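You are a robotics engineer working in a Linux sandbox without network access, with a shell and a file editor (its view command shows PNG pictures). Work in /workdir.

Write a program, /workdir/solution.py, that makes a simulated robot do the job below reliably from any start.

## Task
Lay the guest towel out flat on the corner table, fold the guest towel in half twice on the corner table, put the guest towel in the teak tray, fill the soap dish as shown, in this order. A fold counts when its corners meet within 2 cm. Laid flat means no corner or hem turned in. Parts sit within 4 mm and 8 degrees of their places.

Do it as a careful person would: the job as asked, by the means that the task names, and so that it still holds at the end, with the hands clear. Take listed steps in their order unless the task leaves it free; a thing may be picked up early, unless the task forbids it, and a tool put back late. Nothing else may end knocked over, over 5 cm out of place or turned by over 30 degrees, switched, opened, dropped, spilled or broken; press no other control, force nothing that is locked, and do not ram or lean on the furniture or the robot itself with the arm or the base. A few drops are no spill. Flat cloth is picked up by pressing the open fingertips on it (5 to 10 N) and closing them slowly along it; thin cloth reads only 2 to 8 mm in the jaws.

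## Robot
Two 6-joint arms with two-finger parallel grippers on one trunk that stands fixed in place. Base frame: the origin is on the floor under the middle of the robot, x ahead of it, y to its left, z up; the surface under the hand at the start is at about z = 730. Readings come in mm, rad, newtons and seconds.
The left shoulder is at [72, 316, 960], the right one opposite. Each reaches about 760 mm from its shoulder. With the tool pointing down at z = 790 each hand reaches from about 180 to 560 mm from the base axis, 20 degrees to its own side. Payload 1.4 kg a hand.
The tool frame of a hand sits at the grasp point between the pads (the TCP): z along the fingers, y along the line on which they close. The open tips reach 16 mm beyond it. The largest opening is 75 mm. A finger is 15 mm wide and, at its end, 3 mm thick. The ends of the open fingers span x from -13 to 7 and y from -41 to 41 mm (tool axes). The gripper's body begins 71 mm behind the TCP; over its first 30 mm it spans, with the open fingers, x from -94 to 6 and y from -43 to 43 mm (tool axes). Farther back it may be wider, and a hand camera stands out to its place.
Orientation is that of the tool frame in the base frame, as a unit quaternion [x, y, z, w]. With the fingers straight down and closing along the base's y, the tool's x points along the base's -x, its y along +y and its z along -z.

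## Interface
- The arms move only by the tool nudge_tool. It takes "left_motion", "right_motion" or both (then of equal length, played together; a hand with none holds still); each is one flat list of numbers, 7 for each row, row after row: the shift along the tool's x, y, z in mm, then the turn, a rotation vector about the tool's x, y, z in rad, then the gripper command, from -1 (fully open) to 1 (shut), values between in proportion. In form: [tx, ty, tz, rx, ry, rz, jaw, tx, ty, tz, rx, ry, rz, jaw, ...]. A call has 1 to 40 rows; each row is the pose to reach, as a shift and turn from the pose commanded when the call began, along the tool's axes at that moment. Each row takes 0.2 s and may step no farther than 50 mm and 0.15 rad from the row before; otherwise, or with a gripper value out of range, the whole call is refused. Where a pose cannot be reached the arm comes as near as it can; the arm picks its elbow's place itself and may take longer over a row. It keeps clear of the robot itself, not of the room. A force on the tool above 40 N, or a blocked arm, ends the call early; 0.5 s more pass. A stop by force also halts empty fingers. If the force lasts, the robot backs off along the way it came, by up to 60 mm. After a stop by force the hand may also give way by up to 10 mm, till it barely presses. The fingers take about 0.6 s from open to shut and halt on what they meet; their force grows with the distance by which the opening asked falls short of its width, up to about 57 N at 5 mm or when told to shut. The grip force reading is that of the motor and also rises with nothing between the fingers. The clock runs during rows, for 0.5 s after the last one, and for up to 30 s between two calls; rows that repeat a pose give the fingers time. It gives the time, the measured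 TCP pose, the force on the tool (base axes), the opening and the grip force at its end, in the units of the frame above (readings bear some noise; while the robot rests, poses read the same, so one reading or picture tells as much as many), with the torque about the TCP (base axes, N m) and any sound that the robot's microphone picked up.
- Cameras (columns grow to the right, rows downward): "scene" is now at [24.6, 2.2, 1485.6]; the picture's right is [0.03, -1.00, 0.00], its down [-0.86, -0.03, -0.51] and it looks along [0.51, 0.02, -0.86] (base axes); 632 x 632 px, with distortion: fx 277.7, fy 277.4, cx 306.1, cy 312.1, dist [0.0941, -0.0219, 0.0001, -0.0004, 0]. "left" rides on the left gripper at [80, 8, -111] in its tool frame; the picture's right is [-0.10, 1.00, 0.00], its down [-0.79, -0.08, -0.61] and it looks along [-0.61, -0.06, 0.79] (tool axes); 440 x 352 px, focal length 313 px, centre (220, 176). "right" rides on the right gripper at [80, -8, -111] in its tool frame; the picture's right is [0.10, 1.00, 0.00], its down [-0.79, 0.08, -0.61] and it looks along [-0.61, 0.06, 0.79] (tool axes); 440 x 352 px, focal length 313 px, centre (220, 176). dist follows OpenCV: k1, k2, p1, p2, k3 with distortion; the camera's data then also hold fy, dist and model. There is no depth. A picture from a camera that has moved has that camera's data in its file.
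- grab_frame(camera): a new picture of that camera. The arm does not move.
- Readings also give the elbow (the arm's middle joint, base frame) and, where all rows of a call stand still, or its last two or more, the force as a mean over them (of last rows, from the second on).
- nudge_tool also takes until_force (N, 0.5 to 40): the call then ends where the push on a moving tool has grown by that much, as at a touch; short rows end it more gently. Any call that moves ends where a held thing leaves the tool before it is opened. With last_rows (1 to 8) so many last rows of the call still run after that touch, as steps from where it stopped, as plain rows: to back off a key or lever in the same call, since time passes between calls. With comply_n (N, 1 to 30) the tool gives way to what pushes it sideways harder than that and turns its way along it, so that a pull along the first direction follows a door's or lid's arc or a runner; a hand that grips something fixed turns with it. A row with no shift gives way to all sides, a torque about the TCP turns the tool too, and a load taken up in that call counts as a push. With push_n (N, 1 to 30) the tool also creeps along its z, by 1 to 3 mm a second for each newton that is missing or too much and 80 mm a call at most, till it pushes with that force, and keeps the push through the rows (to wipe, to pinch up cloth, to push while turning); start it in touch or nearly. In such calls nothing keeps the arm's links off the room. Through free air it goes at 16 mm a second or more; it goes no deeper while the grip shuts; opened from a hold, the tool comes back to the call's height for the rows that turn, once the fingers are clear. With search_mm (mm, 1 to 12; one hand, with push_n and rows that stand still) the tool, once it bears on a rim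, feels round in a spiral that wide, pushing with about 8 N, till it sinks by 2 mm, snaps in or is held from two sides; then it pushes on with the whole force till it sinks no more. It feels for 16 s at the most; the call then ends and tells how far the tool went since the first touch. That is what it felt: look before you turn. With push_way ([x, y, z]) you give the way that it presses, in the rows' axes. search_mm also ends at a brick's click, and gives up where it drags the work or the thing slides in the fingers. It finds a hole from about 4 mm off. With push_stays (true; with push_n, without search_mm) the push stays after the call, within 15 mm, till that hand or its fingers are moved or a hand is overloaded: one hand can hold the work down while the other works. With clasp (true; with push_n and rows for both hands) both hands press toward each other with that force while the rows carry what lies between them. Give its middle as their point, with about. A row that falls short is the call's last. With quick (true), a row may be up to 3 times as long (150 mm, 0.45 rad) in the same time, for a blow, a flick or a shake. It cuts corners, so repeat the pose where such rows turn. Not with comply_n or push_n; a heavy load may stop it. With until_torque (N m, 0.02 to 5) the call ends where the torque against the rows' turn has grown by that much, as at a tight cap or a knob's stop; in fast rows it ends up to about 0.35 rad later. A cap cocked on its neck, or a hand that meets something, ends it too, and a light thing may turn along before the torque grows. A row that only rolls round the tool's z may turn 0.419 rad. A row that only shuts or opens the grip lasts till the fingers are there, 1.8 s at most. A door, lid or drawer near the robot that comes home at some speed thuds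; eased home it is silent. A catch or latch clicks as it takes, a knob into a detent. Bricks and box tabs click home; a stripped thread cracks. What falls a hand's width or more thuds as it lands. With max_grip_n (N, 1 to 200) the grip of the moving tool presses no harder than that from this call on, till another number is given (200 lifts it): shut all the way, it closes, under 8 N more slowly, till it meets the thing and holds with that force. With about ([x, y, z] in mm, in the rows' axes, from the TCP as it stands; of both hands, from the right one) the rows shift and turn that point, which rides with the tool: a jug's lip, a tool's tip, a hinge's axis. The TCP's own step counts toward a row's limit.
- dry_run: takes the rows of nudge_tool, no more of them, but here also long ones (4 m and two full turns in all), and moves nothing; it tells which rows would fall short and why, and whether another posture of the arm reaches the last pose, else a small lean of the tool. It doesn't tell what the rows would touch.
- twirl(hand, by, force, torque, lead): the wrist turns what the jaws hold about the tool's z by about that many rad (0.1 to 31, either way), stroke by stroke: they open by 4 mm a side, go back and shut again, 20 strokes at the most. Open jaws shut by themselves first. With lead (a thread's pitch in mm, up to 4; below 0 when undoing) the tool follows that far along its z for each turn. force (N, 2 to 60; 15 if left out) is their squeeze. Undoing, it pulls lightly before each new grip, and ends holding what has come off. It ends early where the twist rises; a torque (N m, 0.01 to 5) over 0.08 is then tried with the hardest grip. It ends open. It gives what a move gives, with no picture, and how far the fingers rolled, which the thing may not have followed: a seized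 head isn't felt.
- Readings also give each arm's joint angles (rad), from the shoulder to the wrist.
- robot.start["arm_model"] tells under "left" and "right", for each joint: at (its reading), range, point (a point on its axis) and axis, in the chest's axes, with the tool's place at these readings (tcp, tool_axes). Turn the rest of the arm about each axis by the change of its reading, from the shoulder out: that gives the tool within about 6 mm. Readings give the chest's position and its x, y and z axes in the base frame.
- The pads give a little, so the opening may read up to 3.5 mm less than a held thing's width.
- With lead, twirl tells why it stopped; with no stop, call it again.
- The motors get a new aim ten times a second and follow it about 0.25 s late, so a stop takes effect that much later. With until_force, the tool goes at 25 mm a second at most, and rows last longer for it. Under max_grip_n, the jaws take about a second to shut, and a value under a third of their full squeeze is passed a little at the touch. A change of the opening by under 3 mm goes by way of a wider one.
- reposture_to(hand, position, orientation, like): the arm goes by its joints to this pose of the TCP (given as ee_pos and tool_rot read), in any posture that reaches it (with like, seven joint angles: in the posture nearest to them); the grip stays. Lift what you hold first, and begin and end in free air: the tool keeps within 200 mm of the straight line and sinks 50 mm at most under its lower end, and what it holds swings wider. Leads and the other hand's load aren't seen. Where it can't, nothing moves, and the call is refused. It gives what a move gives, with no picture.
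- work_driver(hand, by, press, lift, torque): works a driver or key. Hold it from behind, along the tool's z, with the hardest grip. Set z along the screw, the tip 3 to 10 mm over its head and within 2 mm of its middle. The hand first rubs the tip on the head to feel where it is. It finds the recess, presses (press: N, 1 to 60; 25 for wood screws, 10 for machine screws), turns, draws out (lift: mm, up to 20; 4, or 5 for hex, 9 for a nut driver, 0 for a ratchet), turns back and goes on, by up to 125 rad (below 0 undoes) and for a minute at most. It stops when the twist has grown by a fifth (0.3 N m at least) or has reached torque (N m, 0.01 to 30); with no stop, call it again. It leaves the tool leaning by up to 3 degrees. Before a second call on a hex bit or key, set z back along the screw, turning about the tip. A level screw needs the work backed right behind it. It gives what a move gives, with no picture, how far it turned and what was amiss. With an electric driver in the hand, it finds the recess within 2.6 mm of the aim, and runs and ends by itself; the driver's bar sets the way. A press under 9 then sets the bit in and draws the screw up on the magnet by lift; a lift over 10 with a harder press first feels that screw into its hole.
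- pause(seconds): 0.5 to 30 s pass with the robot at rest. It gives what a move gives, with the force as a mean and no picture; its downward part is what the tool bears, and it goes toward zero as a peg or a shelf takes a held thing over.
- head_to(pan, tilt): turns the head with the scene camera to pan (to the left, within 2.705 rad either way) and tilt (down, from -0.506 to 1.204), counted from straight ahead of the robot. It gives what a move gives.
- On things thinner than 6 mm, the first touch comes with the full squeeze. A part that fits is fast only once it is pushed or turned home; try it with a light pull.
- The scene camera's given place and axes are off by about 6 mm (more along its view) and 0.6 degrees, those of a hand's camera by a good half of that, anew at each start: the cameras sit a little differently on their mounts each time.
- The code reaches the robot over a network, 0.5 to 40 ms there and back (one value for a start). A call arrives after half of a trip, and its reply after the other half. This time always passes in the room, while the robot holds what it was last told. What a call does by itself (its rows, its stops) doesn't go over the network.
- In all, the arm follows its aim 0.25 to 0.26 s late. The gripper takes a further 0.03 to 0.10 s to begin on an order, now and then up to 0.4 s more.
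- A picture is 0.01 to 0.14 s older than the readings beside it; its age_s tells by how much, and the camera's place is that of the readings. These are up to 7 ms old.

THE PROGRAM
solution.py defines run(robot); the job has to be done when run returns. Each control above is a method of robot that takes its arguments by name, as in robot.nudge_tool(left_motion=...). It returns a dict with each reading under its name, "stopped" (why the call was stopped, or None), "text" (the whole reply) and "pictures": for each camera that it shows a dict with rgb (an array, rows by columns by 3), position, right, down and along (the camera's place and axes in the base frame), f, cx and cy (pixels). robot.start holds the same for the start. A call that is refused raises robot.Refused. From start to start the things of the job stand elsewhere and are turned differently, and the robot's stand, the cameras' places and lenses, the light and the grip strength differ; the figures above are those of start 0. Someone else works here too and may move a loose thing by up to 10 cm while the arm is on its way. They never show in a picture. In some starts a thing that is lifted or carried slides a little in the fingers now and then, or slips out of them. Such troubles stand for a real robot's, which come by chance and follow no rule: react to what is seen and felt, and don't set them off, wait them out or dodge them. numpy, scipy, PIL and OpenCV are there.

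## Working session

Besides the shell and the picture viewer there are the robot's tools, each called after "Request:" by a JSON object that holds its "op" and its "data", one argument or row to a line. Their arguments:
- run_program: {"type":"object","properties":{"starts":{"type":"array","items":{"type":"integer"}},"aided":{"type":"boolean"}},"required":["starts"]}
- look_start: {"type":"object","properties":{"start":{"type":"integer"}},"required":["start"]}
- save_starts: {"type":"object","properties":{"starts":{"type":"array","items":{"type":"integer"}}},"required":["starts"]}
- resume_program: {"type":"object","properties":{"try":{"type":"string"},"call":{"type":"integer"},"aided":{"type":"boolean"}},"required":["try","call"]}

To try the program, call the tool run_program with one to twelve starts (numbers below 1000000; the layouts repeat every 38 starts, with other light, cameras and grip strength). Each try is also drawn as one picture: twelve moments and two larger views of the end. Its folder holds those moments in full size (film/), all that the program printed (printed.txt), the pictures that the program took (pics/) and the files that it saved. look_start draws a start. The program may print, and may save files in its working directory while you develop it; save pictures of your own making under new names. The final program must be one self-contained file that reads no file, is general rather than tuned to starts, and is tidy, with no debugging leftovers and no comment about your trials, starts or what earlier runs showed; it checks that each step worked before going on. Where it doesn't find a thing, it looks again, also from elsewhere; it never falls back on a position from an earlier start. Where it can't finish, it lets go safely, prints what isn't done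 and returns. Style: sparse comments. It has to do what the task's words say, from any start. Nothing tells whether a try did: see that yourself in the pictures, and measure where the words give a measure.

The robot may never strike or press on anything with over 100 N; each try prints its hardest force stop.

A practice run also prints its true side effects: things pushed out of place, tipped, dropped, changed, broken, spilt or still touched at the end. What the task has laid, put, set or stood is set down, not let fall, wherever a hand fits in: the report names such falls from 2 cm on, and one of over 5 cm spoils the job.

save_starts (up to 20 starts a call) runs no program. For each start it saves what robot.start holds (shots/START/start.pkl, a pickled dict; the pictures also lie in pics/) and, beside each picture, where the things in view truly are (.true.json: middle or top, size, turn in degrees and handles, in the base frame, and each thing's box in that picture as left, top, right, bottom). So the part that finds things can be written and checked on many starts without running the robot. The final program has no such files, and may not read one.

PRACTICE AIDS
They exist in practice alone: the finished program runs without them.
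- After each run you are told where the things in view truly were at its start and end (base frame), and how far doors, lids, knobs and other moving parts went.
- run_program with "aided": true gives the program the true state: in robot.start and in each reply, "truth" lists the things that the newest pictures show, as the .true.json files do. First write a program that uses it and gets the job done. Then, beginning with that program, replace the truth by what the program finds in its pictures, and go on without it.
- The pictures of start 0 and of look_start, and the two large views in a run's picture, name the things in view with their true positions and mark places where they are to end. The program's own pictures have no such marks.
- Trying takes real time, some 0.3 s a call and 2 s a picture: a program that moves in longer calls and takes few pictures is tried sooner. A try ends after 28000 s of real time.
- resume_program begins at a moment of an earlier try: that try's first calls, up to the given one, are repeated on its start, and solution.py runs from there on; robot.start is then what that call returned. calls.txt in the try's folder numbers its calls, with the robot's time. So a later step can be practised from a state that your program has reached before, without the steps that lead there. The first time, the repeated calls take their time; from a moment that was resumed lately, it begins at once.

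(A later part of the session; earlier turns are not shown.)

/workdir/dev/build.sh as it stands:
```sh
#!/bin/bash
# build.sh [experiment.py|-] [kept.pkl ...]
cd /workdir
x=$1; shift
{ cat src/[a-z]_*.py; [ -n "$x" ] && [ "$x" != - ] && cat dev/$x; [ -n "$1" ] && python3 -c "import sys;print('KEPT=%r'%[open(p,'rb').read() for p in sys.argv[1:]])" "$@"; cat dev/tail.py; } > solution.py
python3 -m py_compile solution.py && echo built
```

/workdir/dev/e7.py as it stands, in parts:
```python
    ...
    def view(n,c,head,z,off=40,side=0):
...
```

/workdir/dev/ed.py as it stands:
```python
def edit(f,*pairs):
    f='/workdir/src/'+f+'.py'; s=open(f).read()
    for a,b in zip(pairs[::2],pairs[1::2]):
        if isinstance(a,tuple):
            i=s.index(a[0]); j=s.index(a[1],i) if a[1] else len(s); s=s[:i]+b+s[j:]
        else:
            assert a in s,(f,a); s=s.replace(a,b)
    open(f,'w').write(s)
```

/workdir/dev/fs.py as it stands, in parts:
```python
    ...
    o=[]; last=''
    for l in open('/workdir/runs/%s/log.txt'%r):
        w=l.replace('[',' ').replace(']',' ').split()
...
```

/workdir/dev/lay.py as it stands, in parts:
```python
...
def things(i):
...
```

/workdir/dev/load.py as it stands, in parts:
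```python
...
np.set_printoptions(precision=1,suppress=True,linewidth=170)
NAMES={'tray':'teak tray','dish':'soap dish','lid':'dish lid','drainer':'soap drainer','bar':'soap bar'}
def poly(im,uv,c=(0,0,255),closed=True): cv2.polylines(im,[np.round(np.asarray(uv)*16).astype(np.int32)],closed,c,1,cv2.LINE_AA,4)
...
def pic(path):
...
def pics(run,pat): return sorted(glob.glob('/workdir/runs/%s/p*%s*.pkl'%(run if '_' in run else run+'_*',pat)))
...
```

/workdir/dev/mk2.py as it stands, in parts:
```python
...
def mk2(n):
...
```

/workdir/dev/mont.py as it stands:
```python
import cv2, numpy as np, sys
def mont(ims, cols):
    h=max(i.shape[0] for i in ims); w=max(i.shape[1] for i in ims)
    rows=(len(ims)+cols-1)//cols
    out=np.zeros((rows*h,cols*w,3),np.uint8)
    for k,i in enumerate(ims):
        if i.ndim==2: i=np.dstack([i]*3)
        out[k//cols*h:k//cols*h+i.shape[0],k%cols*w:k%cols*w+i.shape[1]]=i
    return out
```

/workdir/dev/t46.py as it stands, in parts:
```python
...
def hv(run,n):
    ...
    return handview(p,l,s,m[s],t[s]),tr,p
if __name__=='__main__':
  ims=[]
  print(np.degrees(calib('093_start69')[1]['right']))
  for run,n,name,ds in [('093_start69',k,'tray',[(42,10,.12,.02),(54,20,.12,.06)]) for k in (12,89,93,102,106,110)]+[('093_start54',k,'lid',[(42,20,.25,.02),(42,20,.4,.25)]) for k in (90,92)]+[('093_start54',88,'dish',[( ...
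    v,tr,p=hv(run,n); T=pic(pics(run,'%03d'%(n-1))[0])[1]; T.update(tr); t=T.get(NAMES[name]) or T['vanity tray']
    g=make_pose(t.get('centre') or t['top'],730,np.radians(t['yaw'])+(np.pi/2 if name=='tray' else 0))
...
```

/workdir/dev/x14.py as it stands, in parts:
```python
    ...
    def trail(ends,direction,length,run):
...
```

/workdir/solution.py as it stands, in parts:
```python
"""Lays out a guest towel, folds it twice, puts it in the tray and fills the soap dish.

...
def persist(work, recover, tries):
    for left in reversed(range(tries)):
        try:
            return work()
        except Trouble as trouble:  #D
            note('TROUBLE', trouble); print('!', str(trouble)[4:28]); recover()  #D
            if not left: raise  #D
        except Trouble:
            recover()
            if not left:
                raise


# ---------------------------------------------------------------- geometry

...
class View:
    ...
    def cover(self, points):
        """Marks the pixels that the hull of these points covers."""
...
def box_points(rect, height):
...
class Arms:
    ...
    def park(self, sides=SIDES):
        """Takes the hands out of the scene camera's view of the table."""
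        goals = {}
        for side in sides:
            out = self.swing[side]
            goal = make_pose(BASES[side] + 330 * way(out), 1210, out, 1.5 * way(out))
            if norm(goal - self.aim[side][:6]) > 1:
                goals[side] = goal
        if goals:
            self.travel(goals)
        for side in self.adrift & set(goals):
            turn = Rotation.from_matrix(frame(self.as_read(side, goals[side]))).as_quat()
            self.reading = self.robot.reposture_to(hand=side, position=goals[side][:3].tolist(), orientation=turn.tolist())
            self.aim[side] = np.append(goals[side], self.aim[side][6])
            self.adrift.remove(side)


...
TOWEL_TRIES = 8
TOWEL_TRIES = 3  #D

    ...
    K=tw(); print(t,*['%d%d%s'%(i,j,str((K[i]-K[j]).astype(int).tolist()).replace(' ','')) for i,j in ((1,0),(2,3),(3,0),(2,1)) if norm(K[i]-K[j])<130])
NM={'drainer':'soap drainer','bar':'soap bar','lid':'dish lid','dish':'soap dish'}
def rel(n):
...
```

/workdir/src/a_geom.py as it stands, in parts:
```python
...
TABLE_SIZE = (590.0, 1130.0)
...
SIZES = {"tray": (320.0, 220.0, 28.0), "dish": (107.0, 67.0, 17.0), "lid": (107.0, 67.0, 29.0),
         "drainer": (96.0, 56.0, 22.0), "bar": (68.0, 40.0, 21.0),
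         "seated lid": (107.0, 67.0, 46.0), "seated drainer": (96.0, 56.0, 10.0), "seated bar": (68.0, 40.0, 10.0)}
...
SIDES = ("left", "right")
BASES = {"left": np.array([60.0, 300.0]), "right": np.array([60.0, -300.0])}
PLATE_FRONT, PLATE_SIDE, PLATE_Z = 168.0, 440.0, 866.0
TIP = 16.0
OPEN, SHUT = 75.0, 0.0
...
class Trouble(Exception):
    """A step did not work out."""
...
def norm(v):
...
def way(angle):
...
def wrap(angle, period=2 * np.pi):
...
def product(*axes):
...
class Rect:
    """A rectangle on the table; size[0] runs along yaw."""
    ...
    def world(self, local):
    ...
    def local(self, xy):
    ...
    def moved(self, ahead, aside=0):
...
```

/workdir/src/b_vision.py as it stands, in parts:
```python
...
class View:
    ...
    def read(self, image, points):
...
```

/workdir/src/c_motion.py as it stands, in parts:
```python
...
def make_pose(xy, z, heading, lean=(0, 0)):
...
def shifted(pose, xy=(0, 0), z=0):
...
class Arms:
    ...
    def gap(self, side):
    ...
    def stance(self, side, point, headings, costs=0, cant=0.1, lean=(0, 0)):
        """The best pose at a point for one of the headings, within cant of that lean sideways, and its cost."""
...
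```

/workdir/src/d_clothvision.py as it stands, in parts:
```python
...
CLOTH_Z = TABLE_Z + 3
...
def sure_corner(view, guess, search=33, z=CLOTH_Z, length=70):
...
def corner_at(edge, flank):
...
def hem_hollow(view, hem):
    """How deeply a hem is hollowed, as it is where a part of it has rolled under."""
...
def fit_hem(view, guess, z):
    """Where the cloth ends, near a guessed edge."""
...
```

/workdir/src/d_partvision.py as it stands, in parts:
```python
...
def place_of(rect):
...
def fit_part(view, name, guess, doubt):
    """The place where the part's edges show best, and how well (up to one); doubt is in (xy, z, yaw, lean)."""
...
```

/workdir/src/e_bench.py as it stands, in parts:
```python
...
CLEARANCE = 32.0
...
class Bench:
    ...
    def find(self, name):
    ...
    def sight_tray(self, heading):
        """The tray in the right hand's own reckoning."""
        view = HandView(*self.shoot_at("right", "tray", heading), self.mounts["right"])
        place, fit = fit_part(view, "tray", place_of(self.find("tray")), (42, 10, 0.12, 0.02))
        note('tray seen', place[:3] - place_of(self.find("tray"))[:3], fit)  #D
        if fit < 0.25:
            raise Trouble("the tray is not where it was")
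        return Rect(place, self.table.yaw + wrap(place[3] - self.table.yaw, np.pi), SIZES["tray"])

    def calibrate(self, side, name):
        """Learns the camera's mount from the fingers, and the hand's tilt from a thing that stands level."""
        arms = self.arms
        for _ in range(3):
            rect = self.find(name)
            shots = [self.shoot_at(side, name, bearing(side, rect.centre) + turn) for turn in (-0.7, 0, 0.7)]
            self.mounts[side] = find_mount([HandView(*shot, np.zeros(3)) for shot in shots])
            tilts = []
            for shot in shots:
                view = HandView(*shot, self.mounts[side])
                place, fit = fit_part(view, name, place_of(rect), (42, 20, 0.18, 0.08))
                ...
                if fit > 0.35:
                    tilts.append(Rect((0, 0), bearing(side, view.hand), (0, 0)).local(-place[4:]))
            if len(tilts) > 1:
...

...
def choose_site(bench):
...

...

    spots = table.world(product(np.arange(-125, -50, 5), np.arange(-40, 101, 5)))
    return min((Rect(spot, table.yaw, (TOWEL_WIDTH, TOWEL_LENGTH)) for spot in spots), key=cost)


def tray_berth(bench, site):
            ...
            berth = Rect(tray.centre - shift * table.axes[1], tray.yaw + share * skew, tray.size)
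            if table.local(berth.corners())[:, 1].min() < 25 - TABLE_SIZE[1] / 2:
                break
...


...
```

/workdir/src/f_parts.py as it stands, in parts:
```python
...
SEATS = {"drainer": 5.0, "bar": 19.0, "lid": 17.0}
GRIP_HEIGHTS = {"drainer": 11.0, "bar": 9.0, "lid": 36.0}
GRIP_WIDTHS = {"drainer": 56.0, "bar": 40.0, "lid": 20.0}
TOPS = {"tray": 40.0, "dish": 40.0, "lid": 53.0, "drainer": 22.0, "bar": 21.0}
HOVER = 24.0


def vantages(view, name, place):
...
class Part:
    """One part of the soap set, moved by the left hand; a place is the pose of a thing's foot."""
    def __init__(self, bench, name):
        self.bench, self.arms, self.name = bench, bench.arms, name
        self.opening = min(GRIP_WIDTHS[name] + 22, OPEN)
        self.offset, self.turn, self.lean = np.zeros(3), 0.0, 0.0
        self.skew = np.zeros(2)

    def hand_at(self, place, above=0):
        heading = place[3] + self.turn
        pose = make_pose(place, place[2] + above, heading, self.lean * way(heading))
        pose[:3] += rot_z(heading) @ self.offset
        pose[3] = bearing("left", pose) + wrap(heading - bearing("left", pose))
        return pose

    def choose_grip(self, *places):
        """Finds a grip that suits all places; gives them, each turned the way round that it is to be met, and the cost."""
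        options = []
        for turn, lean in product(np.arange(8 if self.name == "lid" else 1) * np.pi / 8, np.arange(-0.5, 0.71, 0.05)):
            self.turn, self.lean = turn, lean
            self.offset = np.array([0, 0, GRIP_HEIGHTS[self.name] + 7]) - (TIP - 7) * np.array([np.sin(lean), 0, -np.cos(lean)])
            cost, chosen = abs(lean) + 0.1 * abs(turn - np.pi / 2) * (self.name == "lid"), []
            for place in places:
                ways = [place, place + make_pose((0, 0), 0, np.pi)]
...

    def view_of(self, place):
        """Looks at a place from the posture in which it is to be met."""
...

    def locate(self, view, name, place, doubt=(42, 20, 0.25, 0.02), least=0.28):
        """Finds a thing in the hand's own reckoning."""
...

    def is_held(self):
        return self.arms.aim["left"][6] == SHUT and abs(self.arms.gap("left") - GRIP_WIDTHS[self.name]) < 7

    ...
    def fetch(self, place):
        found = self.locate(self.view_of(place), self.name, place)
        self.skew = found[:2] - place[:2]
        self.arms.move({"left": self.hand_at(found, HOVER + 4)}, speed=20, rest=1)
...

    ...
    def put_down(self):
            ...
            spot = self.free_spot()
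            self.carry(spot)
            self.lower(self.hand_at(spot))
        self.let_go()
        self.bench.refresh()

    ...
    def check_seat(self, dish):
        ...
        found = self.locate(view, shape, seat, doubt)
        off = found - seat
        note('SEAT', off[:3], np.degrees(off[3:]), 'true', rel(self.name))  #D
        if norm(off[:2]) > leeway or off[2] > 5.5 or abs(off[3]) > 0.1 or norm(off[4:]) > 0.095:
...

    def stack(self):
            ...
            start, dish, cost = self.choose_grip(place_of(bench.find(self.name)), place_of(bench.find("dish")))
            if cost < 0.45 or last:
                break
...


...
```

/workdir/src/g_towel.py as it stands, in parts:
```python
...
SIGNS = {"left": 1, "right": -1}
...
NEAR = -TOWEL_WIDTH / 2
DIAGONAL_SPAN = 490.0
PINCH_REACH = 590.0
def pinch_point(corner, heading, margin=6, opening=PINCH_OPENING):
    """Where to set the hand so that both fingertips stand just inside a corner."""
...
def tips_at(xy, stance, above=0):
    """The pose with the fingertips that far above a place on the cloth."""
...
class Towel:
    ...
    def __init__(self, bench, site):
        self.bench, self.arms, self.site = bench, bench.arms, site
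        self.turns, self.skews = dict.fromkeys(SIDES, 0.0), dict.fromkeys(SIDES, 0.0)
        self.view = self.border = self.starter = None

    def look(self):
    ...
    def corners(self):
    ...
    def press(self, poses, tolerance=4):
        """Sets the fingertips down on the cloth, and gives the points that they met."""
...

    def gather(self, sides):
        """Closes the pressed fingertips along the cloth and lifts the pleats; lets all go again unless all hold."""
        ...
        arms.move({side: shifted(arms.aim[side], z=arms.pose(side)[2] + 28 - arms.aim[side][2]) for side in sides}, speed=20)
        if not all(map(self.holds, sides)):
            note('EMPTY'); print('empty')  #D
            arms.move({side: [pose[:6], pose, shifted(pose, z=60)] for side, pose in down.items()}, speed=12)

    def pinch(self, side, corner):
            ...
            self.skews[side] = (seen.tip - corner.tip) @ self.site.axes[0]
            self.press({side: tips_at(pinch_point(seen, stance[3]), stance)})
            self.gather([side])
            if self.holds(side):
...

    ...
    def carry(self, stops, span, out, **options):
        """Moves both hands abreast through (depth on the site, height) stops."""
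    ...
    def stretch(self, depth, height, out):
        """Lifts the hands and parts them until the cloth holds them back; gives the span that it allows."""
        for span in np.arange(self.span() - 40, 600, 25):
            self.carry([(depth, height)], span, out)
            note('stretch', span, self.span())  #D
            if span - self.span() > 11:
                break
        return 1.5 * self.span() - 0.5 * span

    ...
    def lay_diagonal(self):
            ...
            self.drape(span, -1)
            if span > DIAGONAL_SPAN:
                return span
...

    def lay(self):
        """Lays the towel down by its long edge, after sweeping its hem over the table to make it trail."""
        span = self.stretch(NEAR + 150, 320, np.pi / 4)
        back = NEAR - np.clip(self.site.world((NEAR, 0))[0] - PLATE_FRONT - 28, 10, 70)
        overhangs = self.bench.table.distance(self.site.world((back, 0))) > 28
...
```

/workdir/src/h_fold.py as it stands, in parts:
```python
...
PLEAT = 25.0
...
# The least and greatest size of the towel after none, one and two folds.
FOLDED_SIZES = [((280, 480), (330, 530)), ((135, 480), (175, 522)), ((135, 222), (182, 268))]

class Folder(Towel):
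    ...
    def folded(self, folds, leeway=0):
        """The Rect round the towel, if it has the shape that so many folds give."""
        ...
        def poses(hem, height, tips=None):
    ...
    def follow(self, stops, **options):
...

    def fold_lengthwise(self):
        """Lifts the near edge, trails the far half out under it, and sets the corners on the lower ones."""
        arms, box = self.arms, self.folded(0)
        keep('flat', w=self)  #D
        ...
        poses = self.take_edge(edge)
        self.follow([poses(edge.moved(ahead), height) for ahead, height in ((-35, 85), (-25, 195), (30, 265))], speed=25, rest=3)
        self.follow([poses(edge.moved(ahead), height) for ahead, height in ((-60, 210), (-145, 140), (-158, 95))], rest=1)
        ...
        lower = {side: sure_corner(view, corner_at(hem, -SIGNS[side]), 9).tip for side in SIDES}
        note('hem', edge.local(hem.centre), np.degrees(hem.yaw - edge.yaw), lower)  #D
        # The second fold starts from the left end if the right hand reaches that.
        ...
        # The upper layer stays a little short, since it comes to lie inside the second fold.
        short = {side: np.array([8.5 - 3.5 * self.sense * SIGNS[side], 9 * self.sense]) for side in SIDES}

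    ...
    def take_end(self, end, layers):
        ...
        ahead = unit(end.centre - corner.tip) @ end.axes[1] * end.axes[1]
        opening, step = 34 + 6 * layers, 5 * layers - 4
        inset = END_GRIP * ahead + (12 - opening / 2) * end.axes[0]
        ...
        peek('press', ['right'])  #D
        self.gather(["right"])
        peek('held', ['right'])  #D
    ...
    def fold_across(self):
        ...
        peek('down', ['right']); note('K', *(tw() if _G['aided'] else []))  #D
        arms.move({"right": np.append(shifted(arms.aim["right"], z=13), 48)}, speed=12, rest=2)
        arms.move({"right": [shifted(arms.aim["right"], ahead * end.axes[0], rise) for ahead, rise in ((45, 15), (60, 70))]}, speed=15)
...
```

View /workdir/v/s.png

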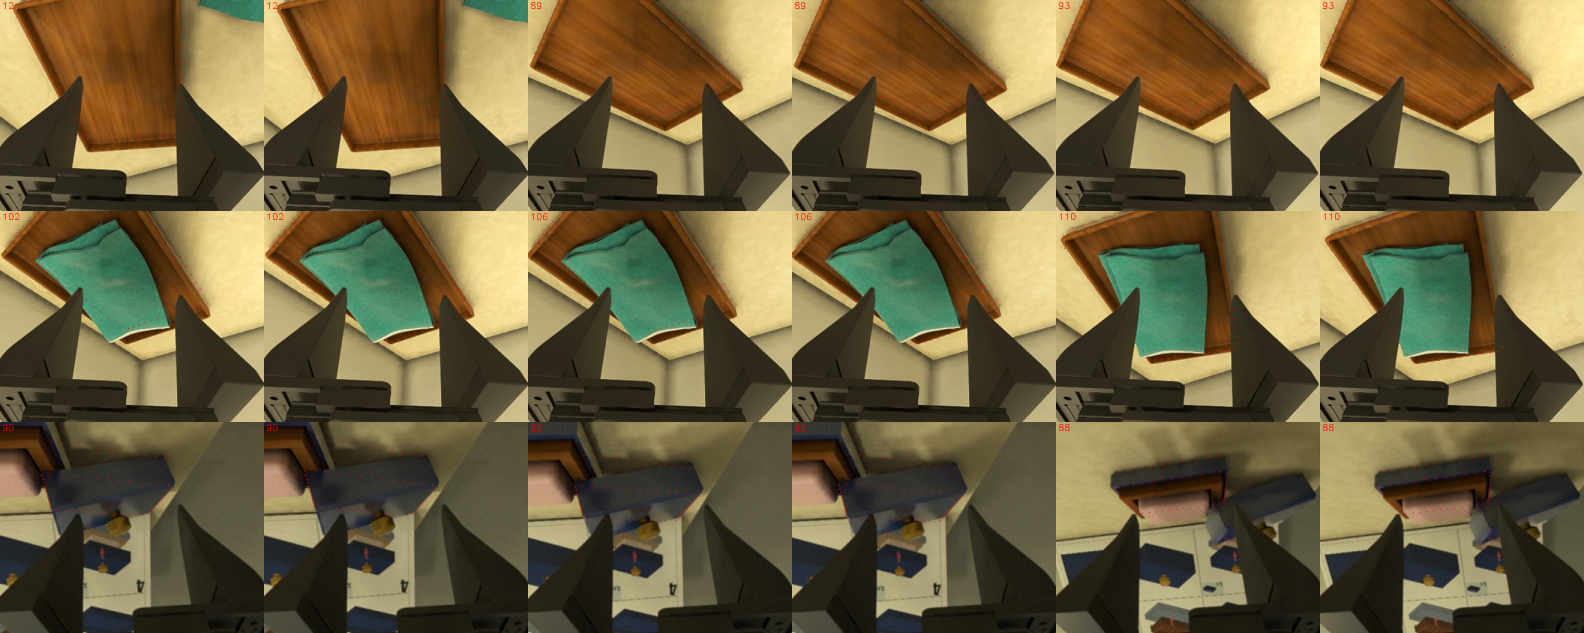

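```bash
cd /workdir/dev; cat > t47.py <<'E'
src=open('t46.py').read(); exec(src[:src.index("if __name__")])
import re,os
def truth(run,n):
    T={}
    for k in (1,2,n-3,n-2,n-1,n): T.update(pic(pics(run,'%03d'%k)[0])[1])
    return T
for run in ['093_start69','093_start56','093_start57','091_start31']:
    L=open('/workdir/runs/%s/log.txt'%run).read().split('\n')
    if run=='091_start31': continue
    for i,l in enumerate(L):
        if l.startswith('# tray seen'):
            n=int(L[i-1].split()[2][1:4]); v,_,p=hv(run,n); T=truth(run,n); t=T.get('vanity tray') or T['teak tray']
            g=make_pose(t.get('centre') or t['top'],730,np.radians(t['yaw'])+np.pi/2)
            f,fit=max((fit_part(v,'tray',shifted(g,z=r),(54,10,.12,.06)) for r in (0,25)),key=lambda o:o[1])
            f2,fit2=fit_part(v,'tray',f,(15,10,.06,.06))
            print(run[-2:],n,l[12:],'|','%.2f'%fit,f[:3]-g[:3],'%.2f'%fit2,f2[:3]-g[:3],np.degrees(f2[3:]-g[3:]))
for run,n,name,dy in [('093_start54',90,'lid',.34),('093_start54',92,'lid',-.3),('093_start54',84,'lid',0)]:
    v,_,p=hv(run,n); t=truth(run,n)[NAMES[name]]; g=make_pose(np.array(t['centre'][:2])+[25,12],730,np.radians(t['yaw'])+dy)
    for k in range(5):
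        q=g+make_pose((0,0),12*(k>0),0,.28*(k>0)*way(g[3]+k*np.pi/2)); f,fit=fit_part(v,name,q,(42,10,.5,.08) if k else (42,20,.25,.02))
        print(n,k,'%.2f'%fit,f[:3]-[*t['centre'][:2],730],np.degrees(f[3:]-[g[3]-dy,0,0]))
E
python3 t47.py
```

```text
69 12 [-20.  -25.3  30.6] 0.32 | 0.76 [ 27.4 -45.8  39.1] 0.76 [ 27.5 -45.8  39.1] [-4.1  3.9 -3.7]
69 89 [  1.3 -45.5   3.5] 0.24 | 0.74 [ 12.5 -45.8  43.1] 0.73 [ 12.9 -42.2  43.2] [-3.2  4.  -3.3]
69 93 [  0.6 -44.4   4.6] 0.27 | 0.74 [ 11.6 -45.8  43.1] 0.74 [ 11.4 -46.2  42.8] [-1.8  5.  -2.1]
69 102 [  3.2 -40.6   4.8] 0.21 | 0.49 [ 15.  -46.4  36.9] 0.65 [  9.7 -37.9  42. ] [-3.5  2.9 -3.4]
69 104 [  2.  -40.1   2.8] 0.22 | 0.45 [ 13.8 -46.   34.7] 0.65 [  8.4 -37.4  39.7] [-3.6  2.8 -3.2]
69 106 [ -3.7 -34.6  28.1] 0.35 | 0.66 [  5.2 -33.2  33.2] 0.66 [  5.3 -33.2  33.1] [-3.7  2.1 -2.7]
69 110 [ -2.7 -31.2  22.2] 0.35 | 0.75 [  6.6 -34.4  25.5] 0.75 [  6.6 -34.4  25.5] [-3.   3.1 -2.1]
56 12 [ 26.9 -29.9  -0.8] 0.76 | 0.76 [-7.4 -8.4 -0.8] 0.76 [ -6.1 -13.2  -4.5] [-1.7  0.8  1. ]
56 33 [ 21.4 -32.9  -1. ] 0.72 | 0.72 [ -9.  -16.   -0.9] 0.72 [ -9.  -15.9  -0.7] [-3.   0.5  0.7]
56 88 [ 25.7 -29.7  -1.1] 0.71 | 0.71 [ -9.4 -14.7  -0.5] 0.71 [ -9.5 -14.8  -0.8] [-3.3  0.4  0.8]
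56 97 [ 26.7 -31.   -0.7] 0.7 | 0.69 [ -9.3 -15.7  -1.2] 0.69 [ -9.3 -15.8  -1.2] [-3.3  0.7  0.7]
57 12 [-11.5  -2.9   1.4] 0.84 | 0.84 [ 2.  -4.6  1.4] 0.84 [ 1.8 -4.6  1.5] [-0.3 -0.   0. ]
57 44 [-15.5  -8.1   3.9] 0.87 | 0.87 [ -0.3 -12.3   3.9] 0.87 [ -0.4 -12.3   3.9] [-0.1  0.2 -0.2]
57 79 [-8.5 -9.8 12.4] 0.87 | 0.87 [  6.6 -16.4  12.3] 0.87 [  6.6 -16.4  12.3] [-1.2  1.3 -0.7]
57 122 [-2.1 -4.6 -0.1] 0.71 | 0.71 [-12.6  -7.6  24.6] 0.71 [-12.6  -7.6  24.6] [ 0.2 -0.1 -0.1]
57 131 [-9.7 -9.6  9.8] 0.86 | 0.86 [  4.5 -14.7   9.7] 0.86 [  4.5 -14.7   9.7] [-0.3  1.  -0.6]
90 0 0.35 [ 0.4 -7.   2.4] [ 1.7  1.1 -0. ]
90 1 0.18 [-17.   -2.2  13.9] [44.3 12.6  5.8]
90 2 0.23 [ 55.2 -11.8   9.8] [-1.4 -4.2 15.1]
90 3 0.29 [12.3 -7.9 10.3] [ -1.9 -14.7  -3.8]
90 4 0.42 [ 4.  -9.6 15.4] [  2.   -1.5 -17.3]
92 0 0.35 [ 3.4 -5.7  4.5] [ 0.1  1.4 -1.1]
92 1 0.27 [ 1.7 -5.2  8.5] [ 3.   8.3 -6.8]
92 2 0.20 [34.8 -7.7 12.6] [-0.5  3.1 16.4]
92 3 0.31 [20.9 -9.1  5.2] [ -4.5 -14.    1.1]
92 4 0.41 [ 0.9 -7.1 16.6] [  0.6  -1.3 -17.2]
84 0 0.33 [11.4  1.  -0.4] [ 2.   0.6 -1.2]
84 1 0.23 [4.7 6.6 1.5] [35.5 16.2 -2.6]
84 2 0.21 [35.3  6.2 11.7] [ 1.6 -0.5 17.8]
84 3 0.07 [ 2.6 15.2  8. ] [ -1.6 -13.4   2. ]
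84 4 0.14 [24.4 -1.4 12.1] [  1.9  -0.6 -15.8]
```

```bash
cd /workdir/dev; cat > t48.py <<'E'
exec(open('load.py').read()); exec(open('mk2.py').read())
b=mk2(14); print(b.table.corners(), {k:(r.centre.round(),[int(norm(r.centre-BASES[s])) for s in SIDES]) for k,r in b.things.items()})
S=pickle.load(open('sites.pkl','rb'))
for lim in (-40,-35,-30):
    c=0
    for n in range(38):
        b=mk2(n); l=b.table.local(S[n][0]); s=Rect(b.table.world((l[0],max(l[1],lim))),S[n][1],(300,500))
        c+=sum(s.gap(b.things[k])<CLEARANCE for k in SEATS if k in b.things)
    print(lim,c)
E
python3 t48.py; grep -h "locate dish" ../runs/093_start{54,57,73}/log.txt | awk '{print $NF}' | tr '\n' ' '; ls ../shots/14/pics; grep -B8 -A3 "TROUBLE the bar does\|TROUBLE the drainer\|TROUBLE the lid is not in" -h ../runs/093_start{73,51,69}/log.txt | cut -c1-130
```

```text
[[1003.3 -156.6]
 [ 215.3 -966.4]
 [-207.6 -555. ]
 [ 580.4  254.9]] {'tray': (array([ 206., -615.]), [926, 347]), 'lid': (array([527., -98.]), [613, 508]), 'drainer': (array([588.,  66.]), [577, 642]), 'bar': (array([493., 106.]), [474, 593])}
-40 28
-35 32
-30 33
0.68 0.68 0.51 0.68 0.25 0.78 0.59 0.59 0.59 0.66 0.36 0.39 0.71 0.68 0.53 0.61 0.51 0.6 0.59 0.64 000_left.json
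000_left.png
000_left.true.json
000_right.json
000_right.png
000_right.true.json
000_scene.json
000_scene.png
000_scene.true.json
506 t950  l n1 [498.1 173.7 818.1] [-91   0  -1] F [-4  2  0] g 61.9
507 t950  l n1 [498.3 173.1 802.7] [-91  -1   0] F [2 0 1] g 61.9
508 t951  l n1 [499.7 172.5 788.8] [-91  -1   0] F [ 5 -1 -1] g 61.9
509 t952  l n1 [498.9 173.  773.8] [-91  -1   0] F [0 0 1] g 61.9
510 t954  l n5 [497.9 173.2 773.1] [-91  -1   0] F [-2  1  0] g 39.5
511 t956  l n5 [496.5 174.7 806.6] [-91  -2   0] F [ 0  1 -2] g 39.5
512 pic p126_l
# locate bar [ 0.4 -5.4 -2. ] [ 0.5  0.7 -2.1] 0.86
# TROUBLE the bar does not sit in its place
513 t959  l n9 [379.1 184.3 822.7] [-90  -2   0] F [ 2  0 -1] g 39.5
514 t960  l n1 [380.2 183.4 821.3] [-90  -1  -1] F [-1  0  0] g 39.5
515 t960  l n1 [380.  183.3 816.5] [-90  -1  -1] F [0 0 0] g 39.5
--
183 t343  l n1 [298.6 462.3 763.6] [-21  -2  -5] F [0 0 2] g 74.6
184 t344  l n1 [300.9 463.9 753.9] [-21  -2  -5] F [ 3  2 -2] g 74.6
185 t346  l n5 [300.4 464.1 753.4] [-21  -2  -5] F [ 0 -1  1] g 55.0
186 t348  l n5 [299.5 463.6 790.5] [-21  -2  -5] F [-1 -1 -2] g 55.0
187 pic p058_l
# locate drainer [-1.4  1.2  0.6] [ 0.3 -0.9  0.9] 0.75
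188 t350  l n21 [337.2 448.4 826.2] [ 9 -2 -4] F [-1  0 -1] g 21.1 !! stopped in row 9 (left hand): the held thing left the tool; 
189 t354  l n15 [437.7 370.6 828.5] [94 -3 -3] F [-1  0  0] g 0.0
# TROUBLE the drainer is not in the fingers
190 t355  l n1 [437.7 370.6 828.6] [94 -3 -3] F [-2  0  0] g 0.0
191 t356  l n4 [437.6 371.1 828.6] [94 -3 -3] F [0 1 0] g 74.9
192 t358  l n4 [437.8 370.5 874.8] [94 -4 -4] F [ 0  1 -1] g 74.9
--
40 t70  l n1 [519.  -93.5 810. ] [-28  28 -17] F [ 5 -5 -1] g 42.0
41 t70  l n1 [518.6 -93.7 802. ] [-28  28 -17] F [ 1 -1  1] g 42.0
42 t71  l n1 [520.  -94.1 795.1] [-28  29 -17] F [ 5 -5  0] g 42.0
43 t72  l n1 [516.9 -95.3 789.2] [-28  28 -17] F [-2  3  0] g 42.0
44 t74  l n4 [516.9 -95.2 789.2] [-28  28 -17] F [-2  1  0] g 21.2
45 t76  l n5 [514.7 -93.5 823. ] [-28  28 -17] F [ 0  0 -1] g 0.0 !! stopped in row 5 (left hand): the held thing left the tool; t
46 t77  l n1 [515.1 -93.4 822.8] [-28  28 -17] F [ 2 -2  1] g 0.0 !! stopped in row 1 (left hand): the held thing left the tool; t
47 t78  l n1 [514.8 -92.8 821.8] [-29  28 -17] F [-8  8  0] g 0.0
# TROUBLE the lid is not in the fingers
48 t79  l n1 [514.4 -93.8 822.6] [-29  28 -17] F [-1  0  0] g 0.0
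49 t80  l n3 [515.3 -95.1 826.6] [-29  28 -17] F [-2  1  1] g 42.4
50 t81  l n4 [514.3 -94.1 870.8] [-29  28 -19] F [ 3 -2 -1] g 42.4
```

```bash
cd /workdir && python3 - <<'E'
exec(open('dev/ed.py').read())
edit('g_towel',
"DIAGONAL_SPAN = 490.0","DIAGONAL = 578.0",
"        self.turns, self.skews = dict.fromkeys(SIDES, 0.0), dict.fromkeys(SIDES, 0.0)\n",
"        self.turns, self.skews, self.insets = (dict.fromkeys(SIDES, 0.0) for _ in range(3))\n",
"""            self.press({side: tips_at(pinch_point(seen, stance[3]), stance)})
""","""            spot = pinch_point(seen, stance[3])
            self.insets[side] = norm(spot - seen.tip)
            self.press({side: tips_at(spot, stance)})
""",
"if span > DIAGONAL_SPAN:","if span + sum(self.insets.values()) > DIAGONAL:",
"""        for span in np.arange(self.span() - 40, 600, 25):
""","""        lags = []
        for span in np.arange(self.span() - 40, 600, 25):
""",
"            if span - self.span() > 11:\n","            lags.append(span - self.span())\n            if lags[-1] > max(11, 7.5 + np.median(lags)):\n",
"    def gather(self, sides):","    def gather(self, sides, least=1):",
"        if not all(map(self.holds, sides)):\n            note('EMPTY')","        if min(map(arms.gap, sides)) <= least:\n            note('EMPTY')",
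"""    def lay(self):""",'''    def run_up(self, point):
        """How far the hanging towel may come from a point towards the robot."""
        return np.clip(point[0] - PLATE_FRONT - 28, 10, 70)

    def lay(self):''',
"NEAR - np.clip(self.site.world((NEAR, 0))[0] - PLATE_FRONT - 28, 10, 70)","NEAR - self.run_up(self.site.world((NEAR, 0)))")
edit('h_fold',
"((135, 480), (175, 522))","((135, 480), (175, 530))",
("    def fold_lengthwise(self):","        arms, box = self.arms, self.folded(0)"),
'''    def trail(self, edge, poses):
        """Lifts the held edge and trails the other one out under it; gives that hem."""
        back = PLEAT + min(self.run_up(edge.centre), 40)
        lift = [(-35, 85), (-25, 195), (back, 285)]
        down = [(back - 110, 254), (back - 170, 203), (back - 228, 140), (back - 238, 95)]
        for _ in range(4):
            self.follow([poses(edge.moved(ahead), height) for ahead, height in lift], speed=25, rest=3)
            self.follow([poses(edge.moved(ahead), height) for ahead, height in down], rest=1)
            self.view = self.bench.look()
            hem = fit_hem(self.view, edge, CLOTH_Z)
            note('hollow', hem_hollow(self.view, hem), edge.local(hem.centre))  #D
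            if hem_hollow(self.view, hem) < 4.2:
                return hem
            print('tucked')  #D
            lift = [(back - 280, 190), (back - 290, 305), (back, 305), (back, 285)]
        self.stage = 0
        raise Trouble("the hem stays turned under")

    def fold_lengthwise(self):
        """Lifts the near edge, trails the far half out under it, and sets the corners on the lower ones."""
''',
("        self.follow([poses(edge.moved(ahead), height) for ahead, height in ((-35, 85)","        note('hem'"),
"""        hem = self.trail(edge, poses)
        lower = {side: sure_corner(self.view, corner_at(hem, -SIGNS[side]), 9).tip for side in SIDES}
""",
"[8.5 - 3.5 * self.sense * SIGNS[side], 9 * self.sense]","[7 - 3.5 * self.sense * SIGNS[side], 10 * self.sense]",
"34 + 6 * layers","46 + 3 * layers",
"""self.gather(["right"])""","""self.gather(["right"], 1.75 * layers)""",
"""shifted(arms.aim["right"], z=13), 48)""","""shifted(arms.aim["right"], z=13), 50)""")
edit('e_bench',
("        place, fit = fit_part(view, \"tray\"","    def calibrate("),
'''        guess = place_of(self.find("tray"))
        place, _ = best_fit(view, "tray", [guess, shifted(guess, z=25)], (54, 10, 0.12, 0.06))
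        place, fit = fit_part(view, "tray", place, (15, 10, 0.06, 0.06))
        note('tray seen', place[:3] - guess[:3], np.degrees(place[4:]), fit)  #D
        if fit < 0.3:
            raise Trouble("the tray is not where it was")
        # The tray stands level, so any lean that it shows is the hand's own.
        centre = place[:2] - place[4:] * (view.hand[2] - place[2])
        return Rect(centre, self.table.yaw + wrap(place[3] - self.table.yaw, np.pi), SIZES["tray"])

''',
"np.arange(-40, 101, 5)","np.arange(-30, 101, 5)",
"min() < 25 - TABLE_SIZE[1] / 2","min() < 18 - TABLE_SIZE[1] / 2")
s=open('src/d_partvision.py').read().rstrip('\n')
open('src/d_partvision.py','w').write(s+'''


def best_fit(view, name, guesses, doubt):
    return max((fit_part(view, name, guess, doubt) for guess in guesses), key=lambda found: found[1])


''')
edit('f_parts',
"""        self.opening = min(GRIP_WIDTHS[name] + 22, OPEN)
        self.offset, self.turn, self.lean = np.zeros(3), 0.0, 0.0
        self.skew = np.zeros(2)
""","""        self.offset, self.turn, self.lean = np.zeros(3), 0.0, 0.0
        self.skew = np.zeros(2)

    @property
    def width(self):
        return SIZES["bar"][0] if self.name == "bar" and abs(np.sin(self.turn)) > 0.7 else GRIP_WIDTHS[self.name]

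    @property
    def opening(self):
        return min(self.width + 22, OPEN)
""",
"TOPS = {",'''# How the hand may be turned against each part, and at what cost.
GRIP_TURNS = {"drainer": [(0.0, 0)], "bar": [(0.0, 0), (np.pi / 2, 0.8)],
              "lid": [(turn, 0.1 * abs(turn - np.pi / 2)) for turn in np.arange(8) * np.pi / 8]}
TOPS = {''',
"        pose = make_pose(place, place[2] + above,","        pose = make_pose(place[:2] - GRIP_HEIGHTS[self.name] * place[4:], place[2] + above,",
"""        for turn, lean in product(np.arange(8 if self.name == "lid" else 1) * np.pi / 8, np.arange(-0.5, 0.71, 0.05)):
""","""        for turn, cost, lean in [(*grip, lean) for grip in GRIP_TURNS[self.name] for lean in np.arange(-0.5, 0.71, 0.05)]:
""",
("            self.offset = np.array([0, 0, GRIP_HEIGHTS","            for place in places:"),
"""            self.offset = np.array([-4 * np.sin(lean), 0, GRIP_HEIGHTS[self.name] + 7 + (TIP - 7) * np.cos(lean)])
            cost, chosen = cost + abs(lean), []
""",
"abs(self.arms.gap(\"left\") - GRIP_WIDTHS[self.name]) < 7","abs(self.arms.gap(\"left\") - self.width) < 7",
"""        found = self.locate(self.view_of(place), self.name, place)
""","""        view = self.view_of(place)
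        found, fit = fit_part(view, self.name, place, SOMEWHERE_NEAR)
        if fit < 0.42:
            # A part that has slipped from the fingers may lean on something.
            leaning = [place + make_pose((0, 0), 12, 0, 0.28 * way(place[3] + k * np.pi / 2)) for k in range(4)]
            found, _ = best_fit(view, self.name, [found, place] + leaning, (42, 10, 0.5, 0.05))
        found = self.locate(view, self.name, found, (3, 2, 0.03, 0.02))
""",
"doubt=(42, 20, 0.25, 0.02), least","doubt=SOMEWHERE_NEAR, least",
"HOVER = 24.0\n","HOVER = 24.0\nSOMEWHERE_NEAR = (42, 20, 0.25, 0.02)\n",
"""            self.carry(spot)
            self.lower(self.hand_at(spot))
""","""            self.carry(spot)
            if self.is_held():
                self.lower(self.hand_at(spot))
""",
"""            if cost < 0.45 or last:""","""            if last or cost < 0.45 and bench.find(self.name).gap(bench.find("dish")) > 4:""")
E
sed -n 120,169p src/a_geom.py; sed -n 120,196p src/b_vision.py; cat dev/mk2.py; cd dev; cat > t49.py <<'E'
exec(open('load.py').read()); exec(open('mk2.py').read())
def note(*a): pass
for n in range(38):
    b=mk2(n); o=[]
    for k in SEATS:
        if k in b.things:
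            p=Part(b,k); c=p.choose_grip(place_of(b.things[k]))[-1]
            if c>.5: o.append('%s c%.1f t%d l%.2f'%(k,c,np.degrees(p.turn),p.lean))
            if 'dish' in b.things and b.things[k].gap(b.things['dish'])<8: o.append(k+' gap %d'%b.things[k].gap(b.things['dish']))
        else: o.append('no '+k)
    if o: print(n,*o)
E
python3 t49.py
```

```text
        return self.centre + np.asarray(local, float) @ self.axes

    def local(self, xy):
        return (np.asarray(xy, float) - self.centre) @ self.axes.T

    def corners(self):
        return self.world(np.array([[1, 1], [1, -1], [-1, -1], [-1, 1]]) * self.size / 2)

    def outline(self, count=8):
        corners = self.corners()
        return np.linspace(corners, np.roll(corners, -1, 0), count, endpoint=False, axis=1).reshape(-1, 2)

    def moved(self, ahead, aside=0):
        return Rect(self.world((ahead, aside)), self.yaw, self.size)

    def grown(self, margin):
        return Rect(self.centre, self.yaw, self.size + 2 * np.asarray(margin))

    def distance(self, xy):
        return box_distance(self.local(xy), self.size / 2)

    def gap(self, other):
        return min(self.distance(other.outline()).min(), other.distance(self.outline()).min())


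def box_distance(local, half):
    excess = np.abs(local) - half
    return norm(np.maximum(excess, 0)) + np.minimum(excess.max(-1), 0)


class Grid:
    """Cells over a Rect: columns along its first axis, rows along its second."""

    def __init__(self, rect, step):
        self.rect, self.step = rect, step
        columns, rows = (rect.size / step).astype(int)
        self.shape = rows, columns
        self.points = self.xy(np.dstack(np.meshgrid(np.arange(columns), np.arange(rows))))

    def xy(self, cells):
        return self.rect.world(np.asarray(cells) * self.step - self.rect.size / 2)

    def cells(self, xy):
        return (self.rect.local(xy) + self.rect.size / 2) / self.step

    def peak(self, image):
        _, value, _, cell = cv2.minMaxLoc(image)
        return value, self.xy(cell)


        return drop(*view.read(layers, at_height(rings, TABLE_Z))).mean()

    best, value = climb(score, [*centre, yaw], [8, 8, 0.02])
    return Rect(best, best[2], TABLE_SIZE) if value > 0.05 else None


def card_points(foot, yaw, spots):
    """Places on the leaflet's face, given as (to the left, up) from the middle of its foot."""
    left, up = np.moveaxis(np.asarray(spots, float), -1, 0)
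    xy = np.multiply.outer(left, across(way(yaw))) + np.multiply.outer(up * CARD_SLOPE, way(yaw))
    return at_height(np.asarray(foot)[..., None, :2] + xy, TABLE_Z + up)


def find_card(view, table):
    """The leaflet's foot line, by the pattern of its pictures."""
    patch = product([-24, 0, 24], [-14, 0, 14])
    blue = np.vstack([patch + spot for spot in ((115, 195), (125, 82), (-5, 75), (-165, 72), (-110, 72))])
    wood = patch * 0.6 + (-22, 208)
    blank = np.vstack([product([58, -66, -205], [50, 75, 100]), product(np.linspace(-190, 190, 12), [12, 135])])
    inks = cv2.GaussianBlur(np.dstack([view.colours["blue"], view.colours["wood"]]), (0, 0), 1.5)

    def score(foot, yaw):
        ink = [view.read(inks, card_points(foot, yaw, spots)) for spots in (blue, wood, blank)]
        return ink[0][..., 0].mean(-1) + 0.3 * ink[1][..., 1].mean(-1) - ink[2].sum(-1).mean(-1)

    feet = table.world(product(np.arange(-20, 220, 8), np.arange(-360, 480, 8)))
    trials = [(score(feet, yaw), yaw) for yaw in table.yaw + np.arange(-0.3, 0.31, 0.1)]
    values, yaw = max(trials, key=lambda trial: trial[0].max())
    best, value = climb(lambda guess: score(guess, guess[2]), [*feet[values.argmax()], yaw], [4, 4, 0.04])
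    return Rect(best, best[2], (0, CARD_WIDTH)) if value > 0.25 else None


def find_box(view, evidence, table, name):
    """Where the thing's outline in the picture holds the most evidence."""
    size, grid = SIZES[name], Grid(table.grown(30), 5.0)
    chart, found, knob = view.chart(evidence, grid, TABLE_Z + size[2] / 2), [], 0
    if name == "lid":
        brass = view.chart(view.colours["brass"], grid, TABLE_Z + KNOB_HEIGHT)
        blue = view.chart(np.maximum(evidence, 0), grid, TABLE_Z + size[2])
        knob = cv2.blur(brass, (3, 3)) * ramp(cv2.blur(blue, (11, 11)), 0.4, 0.65)
    stamp = Grid(Rect((0, 0), table.yaw, [10 * np.ceil(norm(size[:2]) / 10)] * 2), grid.step)
    for yaw in np.radians(np.arange(0, 180, 10)):
        kernel = ramp(Rect((0, 0), yaw, size).distance(stamp.points), 5, 0)
        found.append(grid.peak(cv2.filter2D(chart, -1, kernel / kernel.sum()) + knob) + (yaw,))
    share, centre, yaw = max(found, key=lambda item: item[0])

    grid = Grid(Rect(centre, 0, [1.8 * size[0]] * 2), size[0] / 130)
    chart = view.chart(evidence, grid, TABLE_Z)

    def score(guess):
        rays = box_points(Rect(guess, guess[2], size), size[2]) - view.eye
        shadow = (view.eye + rays * (TABLE_Z - view.eye[2]) / rays[:, 2:])[:, :2]
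        hull = cv2.convexHull(np.round(16 * grid.cells(shadow)).astype(np.int32))
        return (cv2.fillConvexPoly(np.zeros_like(chart), hull, 1, shift=4) * chart).sum()

    best, _ = climb(score, [*centre, yaw], [4, 4, 0.08])
    return Rect(best, best[2], size), share


def find_things(view, table, card, stacked=()):
    """The tray and the soap set; the parts named in stacked lie in the dish already."""
    face = product([-CARD_WIDTH / 2, CARD_WIDTH / 2], [25, CARD_HEIGHT])
    free = view.cover(box_points(table, 30)) * (1 - view.cover(card_points(card.centre, card.yaw, face)))
    free *= 1 - plate_cover(view)
    things = {}
    for name in COLOURS:
        if name not in stacked:
            shade = view.colours[COLOURS[name]]
            for part in ("drainer", "bar") * (name == "dish"):
                shade = np.maximum(shade, view.colours[COLOURS[part]] * (1 if part in stacked else 0.4))
            rect, share = find_box(view, shade * free - view.colours["beige"], table, name)
            if share > 0.2:
                things[name] = rect
                free *= 1 - view.cover(box_points(rect.grown(3), SIZES[name][2]))
    return things


__name__='x'; exec(open('/workdir/dev/t33.py').read())
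import os
try: TC=pickle.load(open('/workdir/dev/tc.pkl','rb'))
except Exception: TC={}
_ft,_fc=find_table,find_card
def mk2(n):
    global find_table,find_card,find_things
    st=pickle.load(open('/workdir/shots/%d/start.pkl'%n,'rb'))
    if n not in PICS: PICS[n]=st['pictures']['scene']
    if n not in TC:
        v=View(PICS[n]); t=_ft(v); c=_fc(v,t); TC[n]=[(r.centre,r.yaw,r.size) for r in (t,c)]; pickle.dump(TC,open('/workdir/dev/tc.pkl','wb'))
    T=true_things(n)
    find_table=lambda v:Rect(*TC[n][0]); find_card=lambda v,t:Rect(*TC[n][1])
    find_things=lambda *a:{k:Rect(T[v]['centre'],np.radians(T[v]['yaw'])+(np.pi/2 if T[v]['size'][1]>T[v]['size'][0] else 0),SIZES[k]) for k,v in NAMES.items() if v in T}
    return mk(n)
14 drainer c0.5 t0 l0.55 lid c0.8 t0 l0.65
16 lid c0.7 t112 l0.65
18 bar c1.3 t90 l-0.50
19 lid c0.5 t90 l0.50
30 lid c0.5 t112 l0.50
31 lid c0.6 t67 l0.60
35 lid c0.9 t90 l0.55
36 lid c0.6 t90 l0.55
```

```bash
cd /workdir && python3 - <<'E'
exec(open('dev/ed.py').read())
edit('a_geom',"import re\n","import re\nfrom contextlib import suppress\n",
("        except Trouble as trouble:  #D","\n\n# ----"),
"""        except Trouble:
            note('TROUBLE', _tb.format_exc().split(': ')[-1].strip()); print('!', _tb.format_exc().split(': ')[-1].strip()[4:30])  #D
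            with suppress(Trouble):
                recover()
            if not left:
                raise
""")
edit('c_motion',
("            self.reading = self.robot.reposture_to",None),
"""            with suppress(self.robot.Refused):
                self.reading = self.robot.reposture_to(hand=side, position=goals[side][:3].tolist(), orientation=turn.tolist())
                self.aim[side] = np.append(goals[side], self.aim[side][6])
                self.adrift.remove(side)


""")
edit('i_main',"TOWEL_TRIES = 3  #D","TOWEL_TRIES = 2  #D")
E
cd dev; cat > t50.py <<'E'
src=open('t46.py').read(); exec(src[:src.index("if __name__")])
for run in ['093_start%d'%k for k in (51,54,56,57,69,73)]:
    L=open('/workdir/runs/%s/log.txt'%run).read().split('\n'); o=[]
    for i,l in enumerate(L):
        if l.startswith('# locate seated bar'):
            n=int(L[i-1].split()[2][1:4]); v,T,p=hv(run,n); t=T.get('soap dish') or T.get('soap drainer') or T.get('soap bar')
            c=v.cover(box_points(Rect(t['centre'],0,(110,110)),45))
            o.append('%.3f'%((v.colours['pink']*c).sum()/c.sum())+' '+L[i+1][7:])
    print(run,*o[:2])
E
python3 t50.py; cd ..; dev/build.sh -; python3 -m pyflakes solution.py 2>&1 | head
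```

```text
093_start51 0.196 [ 1.7 -4.   0.1] [-0.3  0.  -0. ] true 1,-1 z19 y0 t0
093_start54 0.178 [0.7 2.6 0. ] [-0.6 -0.1  0.8] true 1,2 z19 y0 t0
093_start56 0.000 [-8.2  8.1 -0. ] [0.2 0.  0. ] true -175,41 z0 y4 t0 0.001 [-8.2  8.1 -0. ] [0.3 0.  0. ] true -175,41 z0 y4 t0
093_start57 0.183 [ 0.4  0.9 -0.2] [ 0.1  0.1 -0.7] true 1,1 z19 y1 t0
093_start69 0.169 [-0.9 -0.6 -0.4] [ 0.3 -0.   0. ] true -1,-1 z19 y1 t0
093_start73 0.173 [-1.3  6.5 -0.2] [0. 0. 0.] true -1,1 z19 y0 t0 0.170 [ 0.8 -0.4 -0.4] [-0.3  0.2  0.1] true 1,-1 z19 y0 t0
built
python3.13: No module named pyflakes
```

```bash
cd /workdir && python3 - <<'E'
exec(open('dev/ed.py').read())
edit('f_parts',"""        off = found - seat
""","""        if self.name == "bar" and view.read(view.colours["pink"], found[:3] + product([-12, 0, 12], [-12, 0, 12], [10])).max() < 0.3:
            raise Trouble("the bar is not in sight")
        off = found - seat
""")
E
dev/build.sh -
```

```text
built
```

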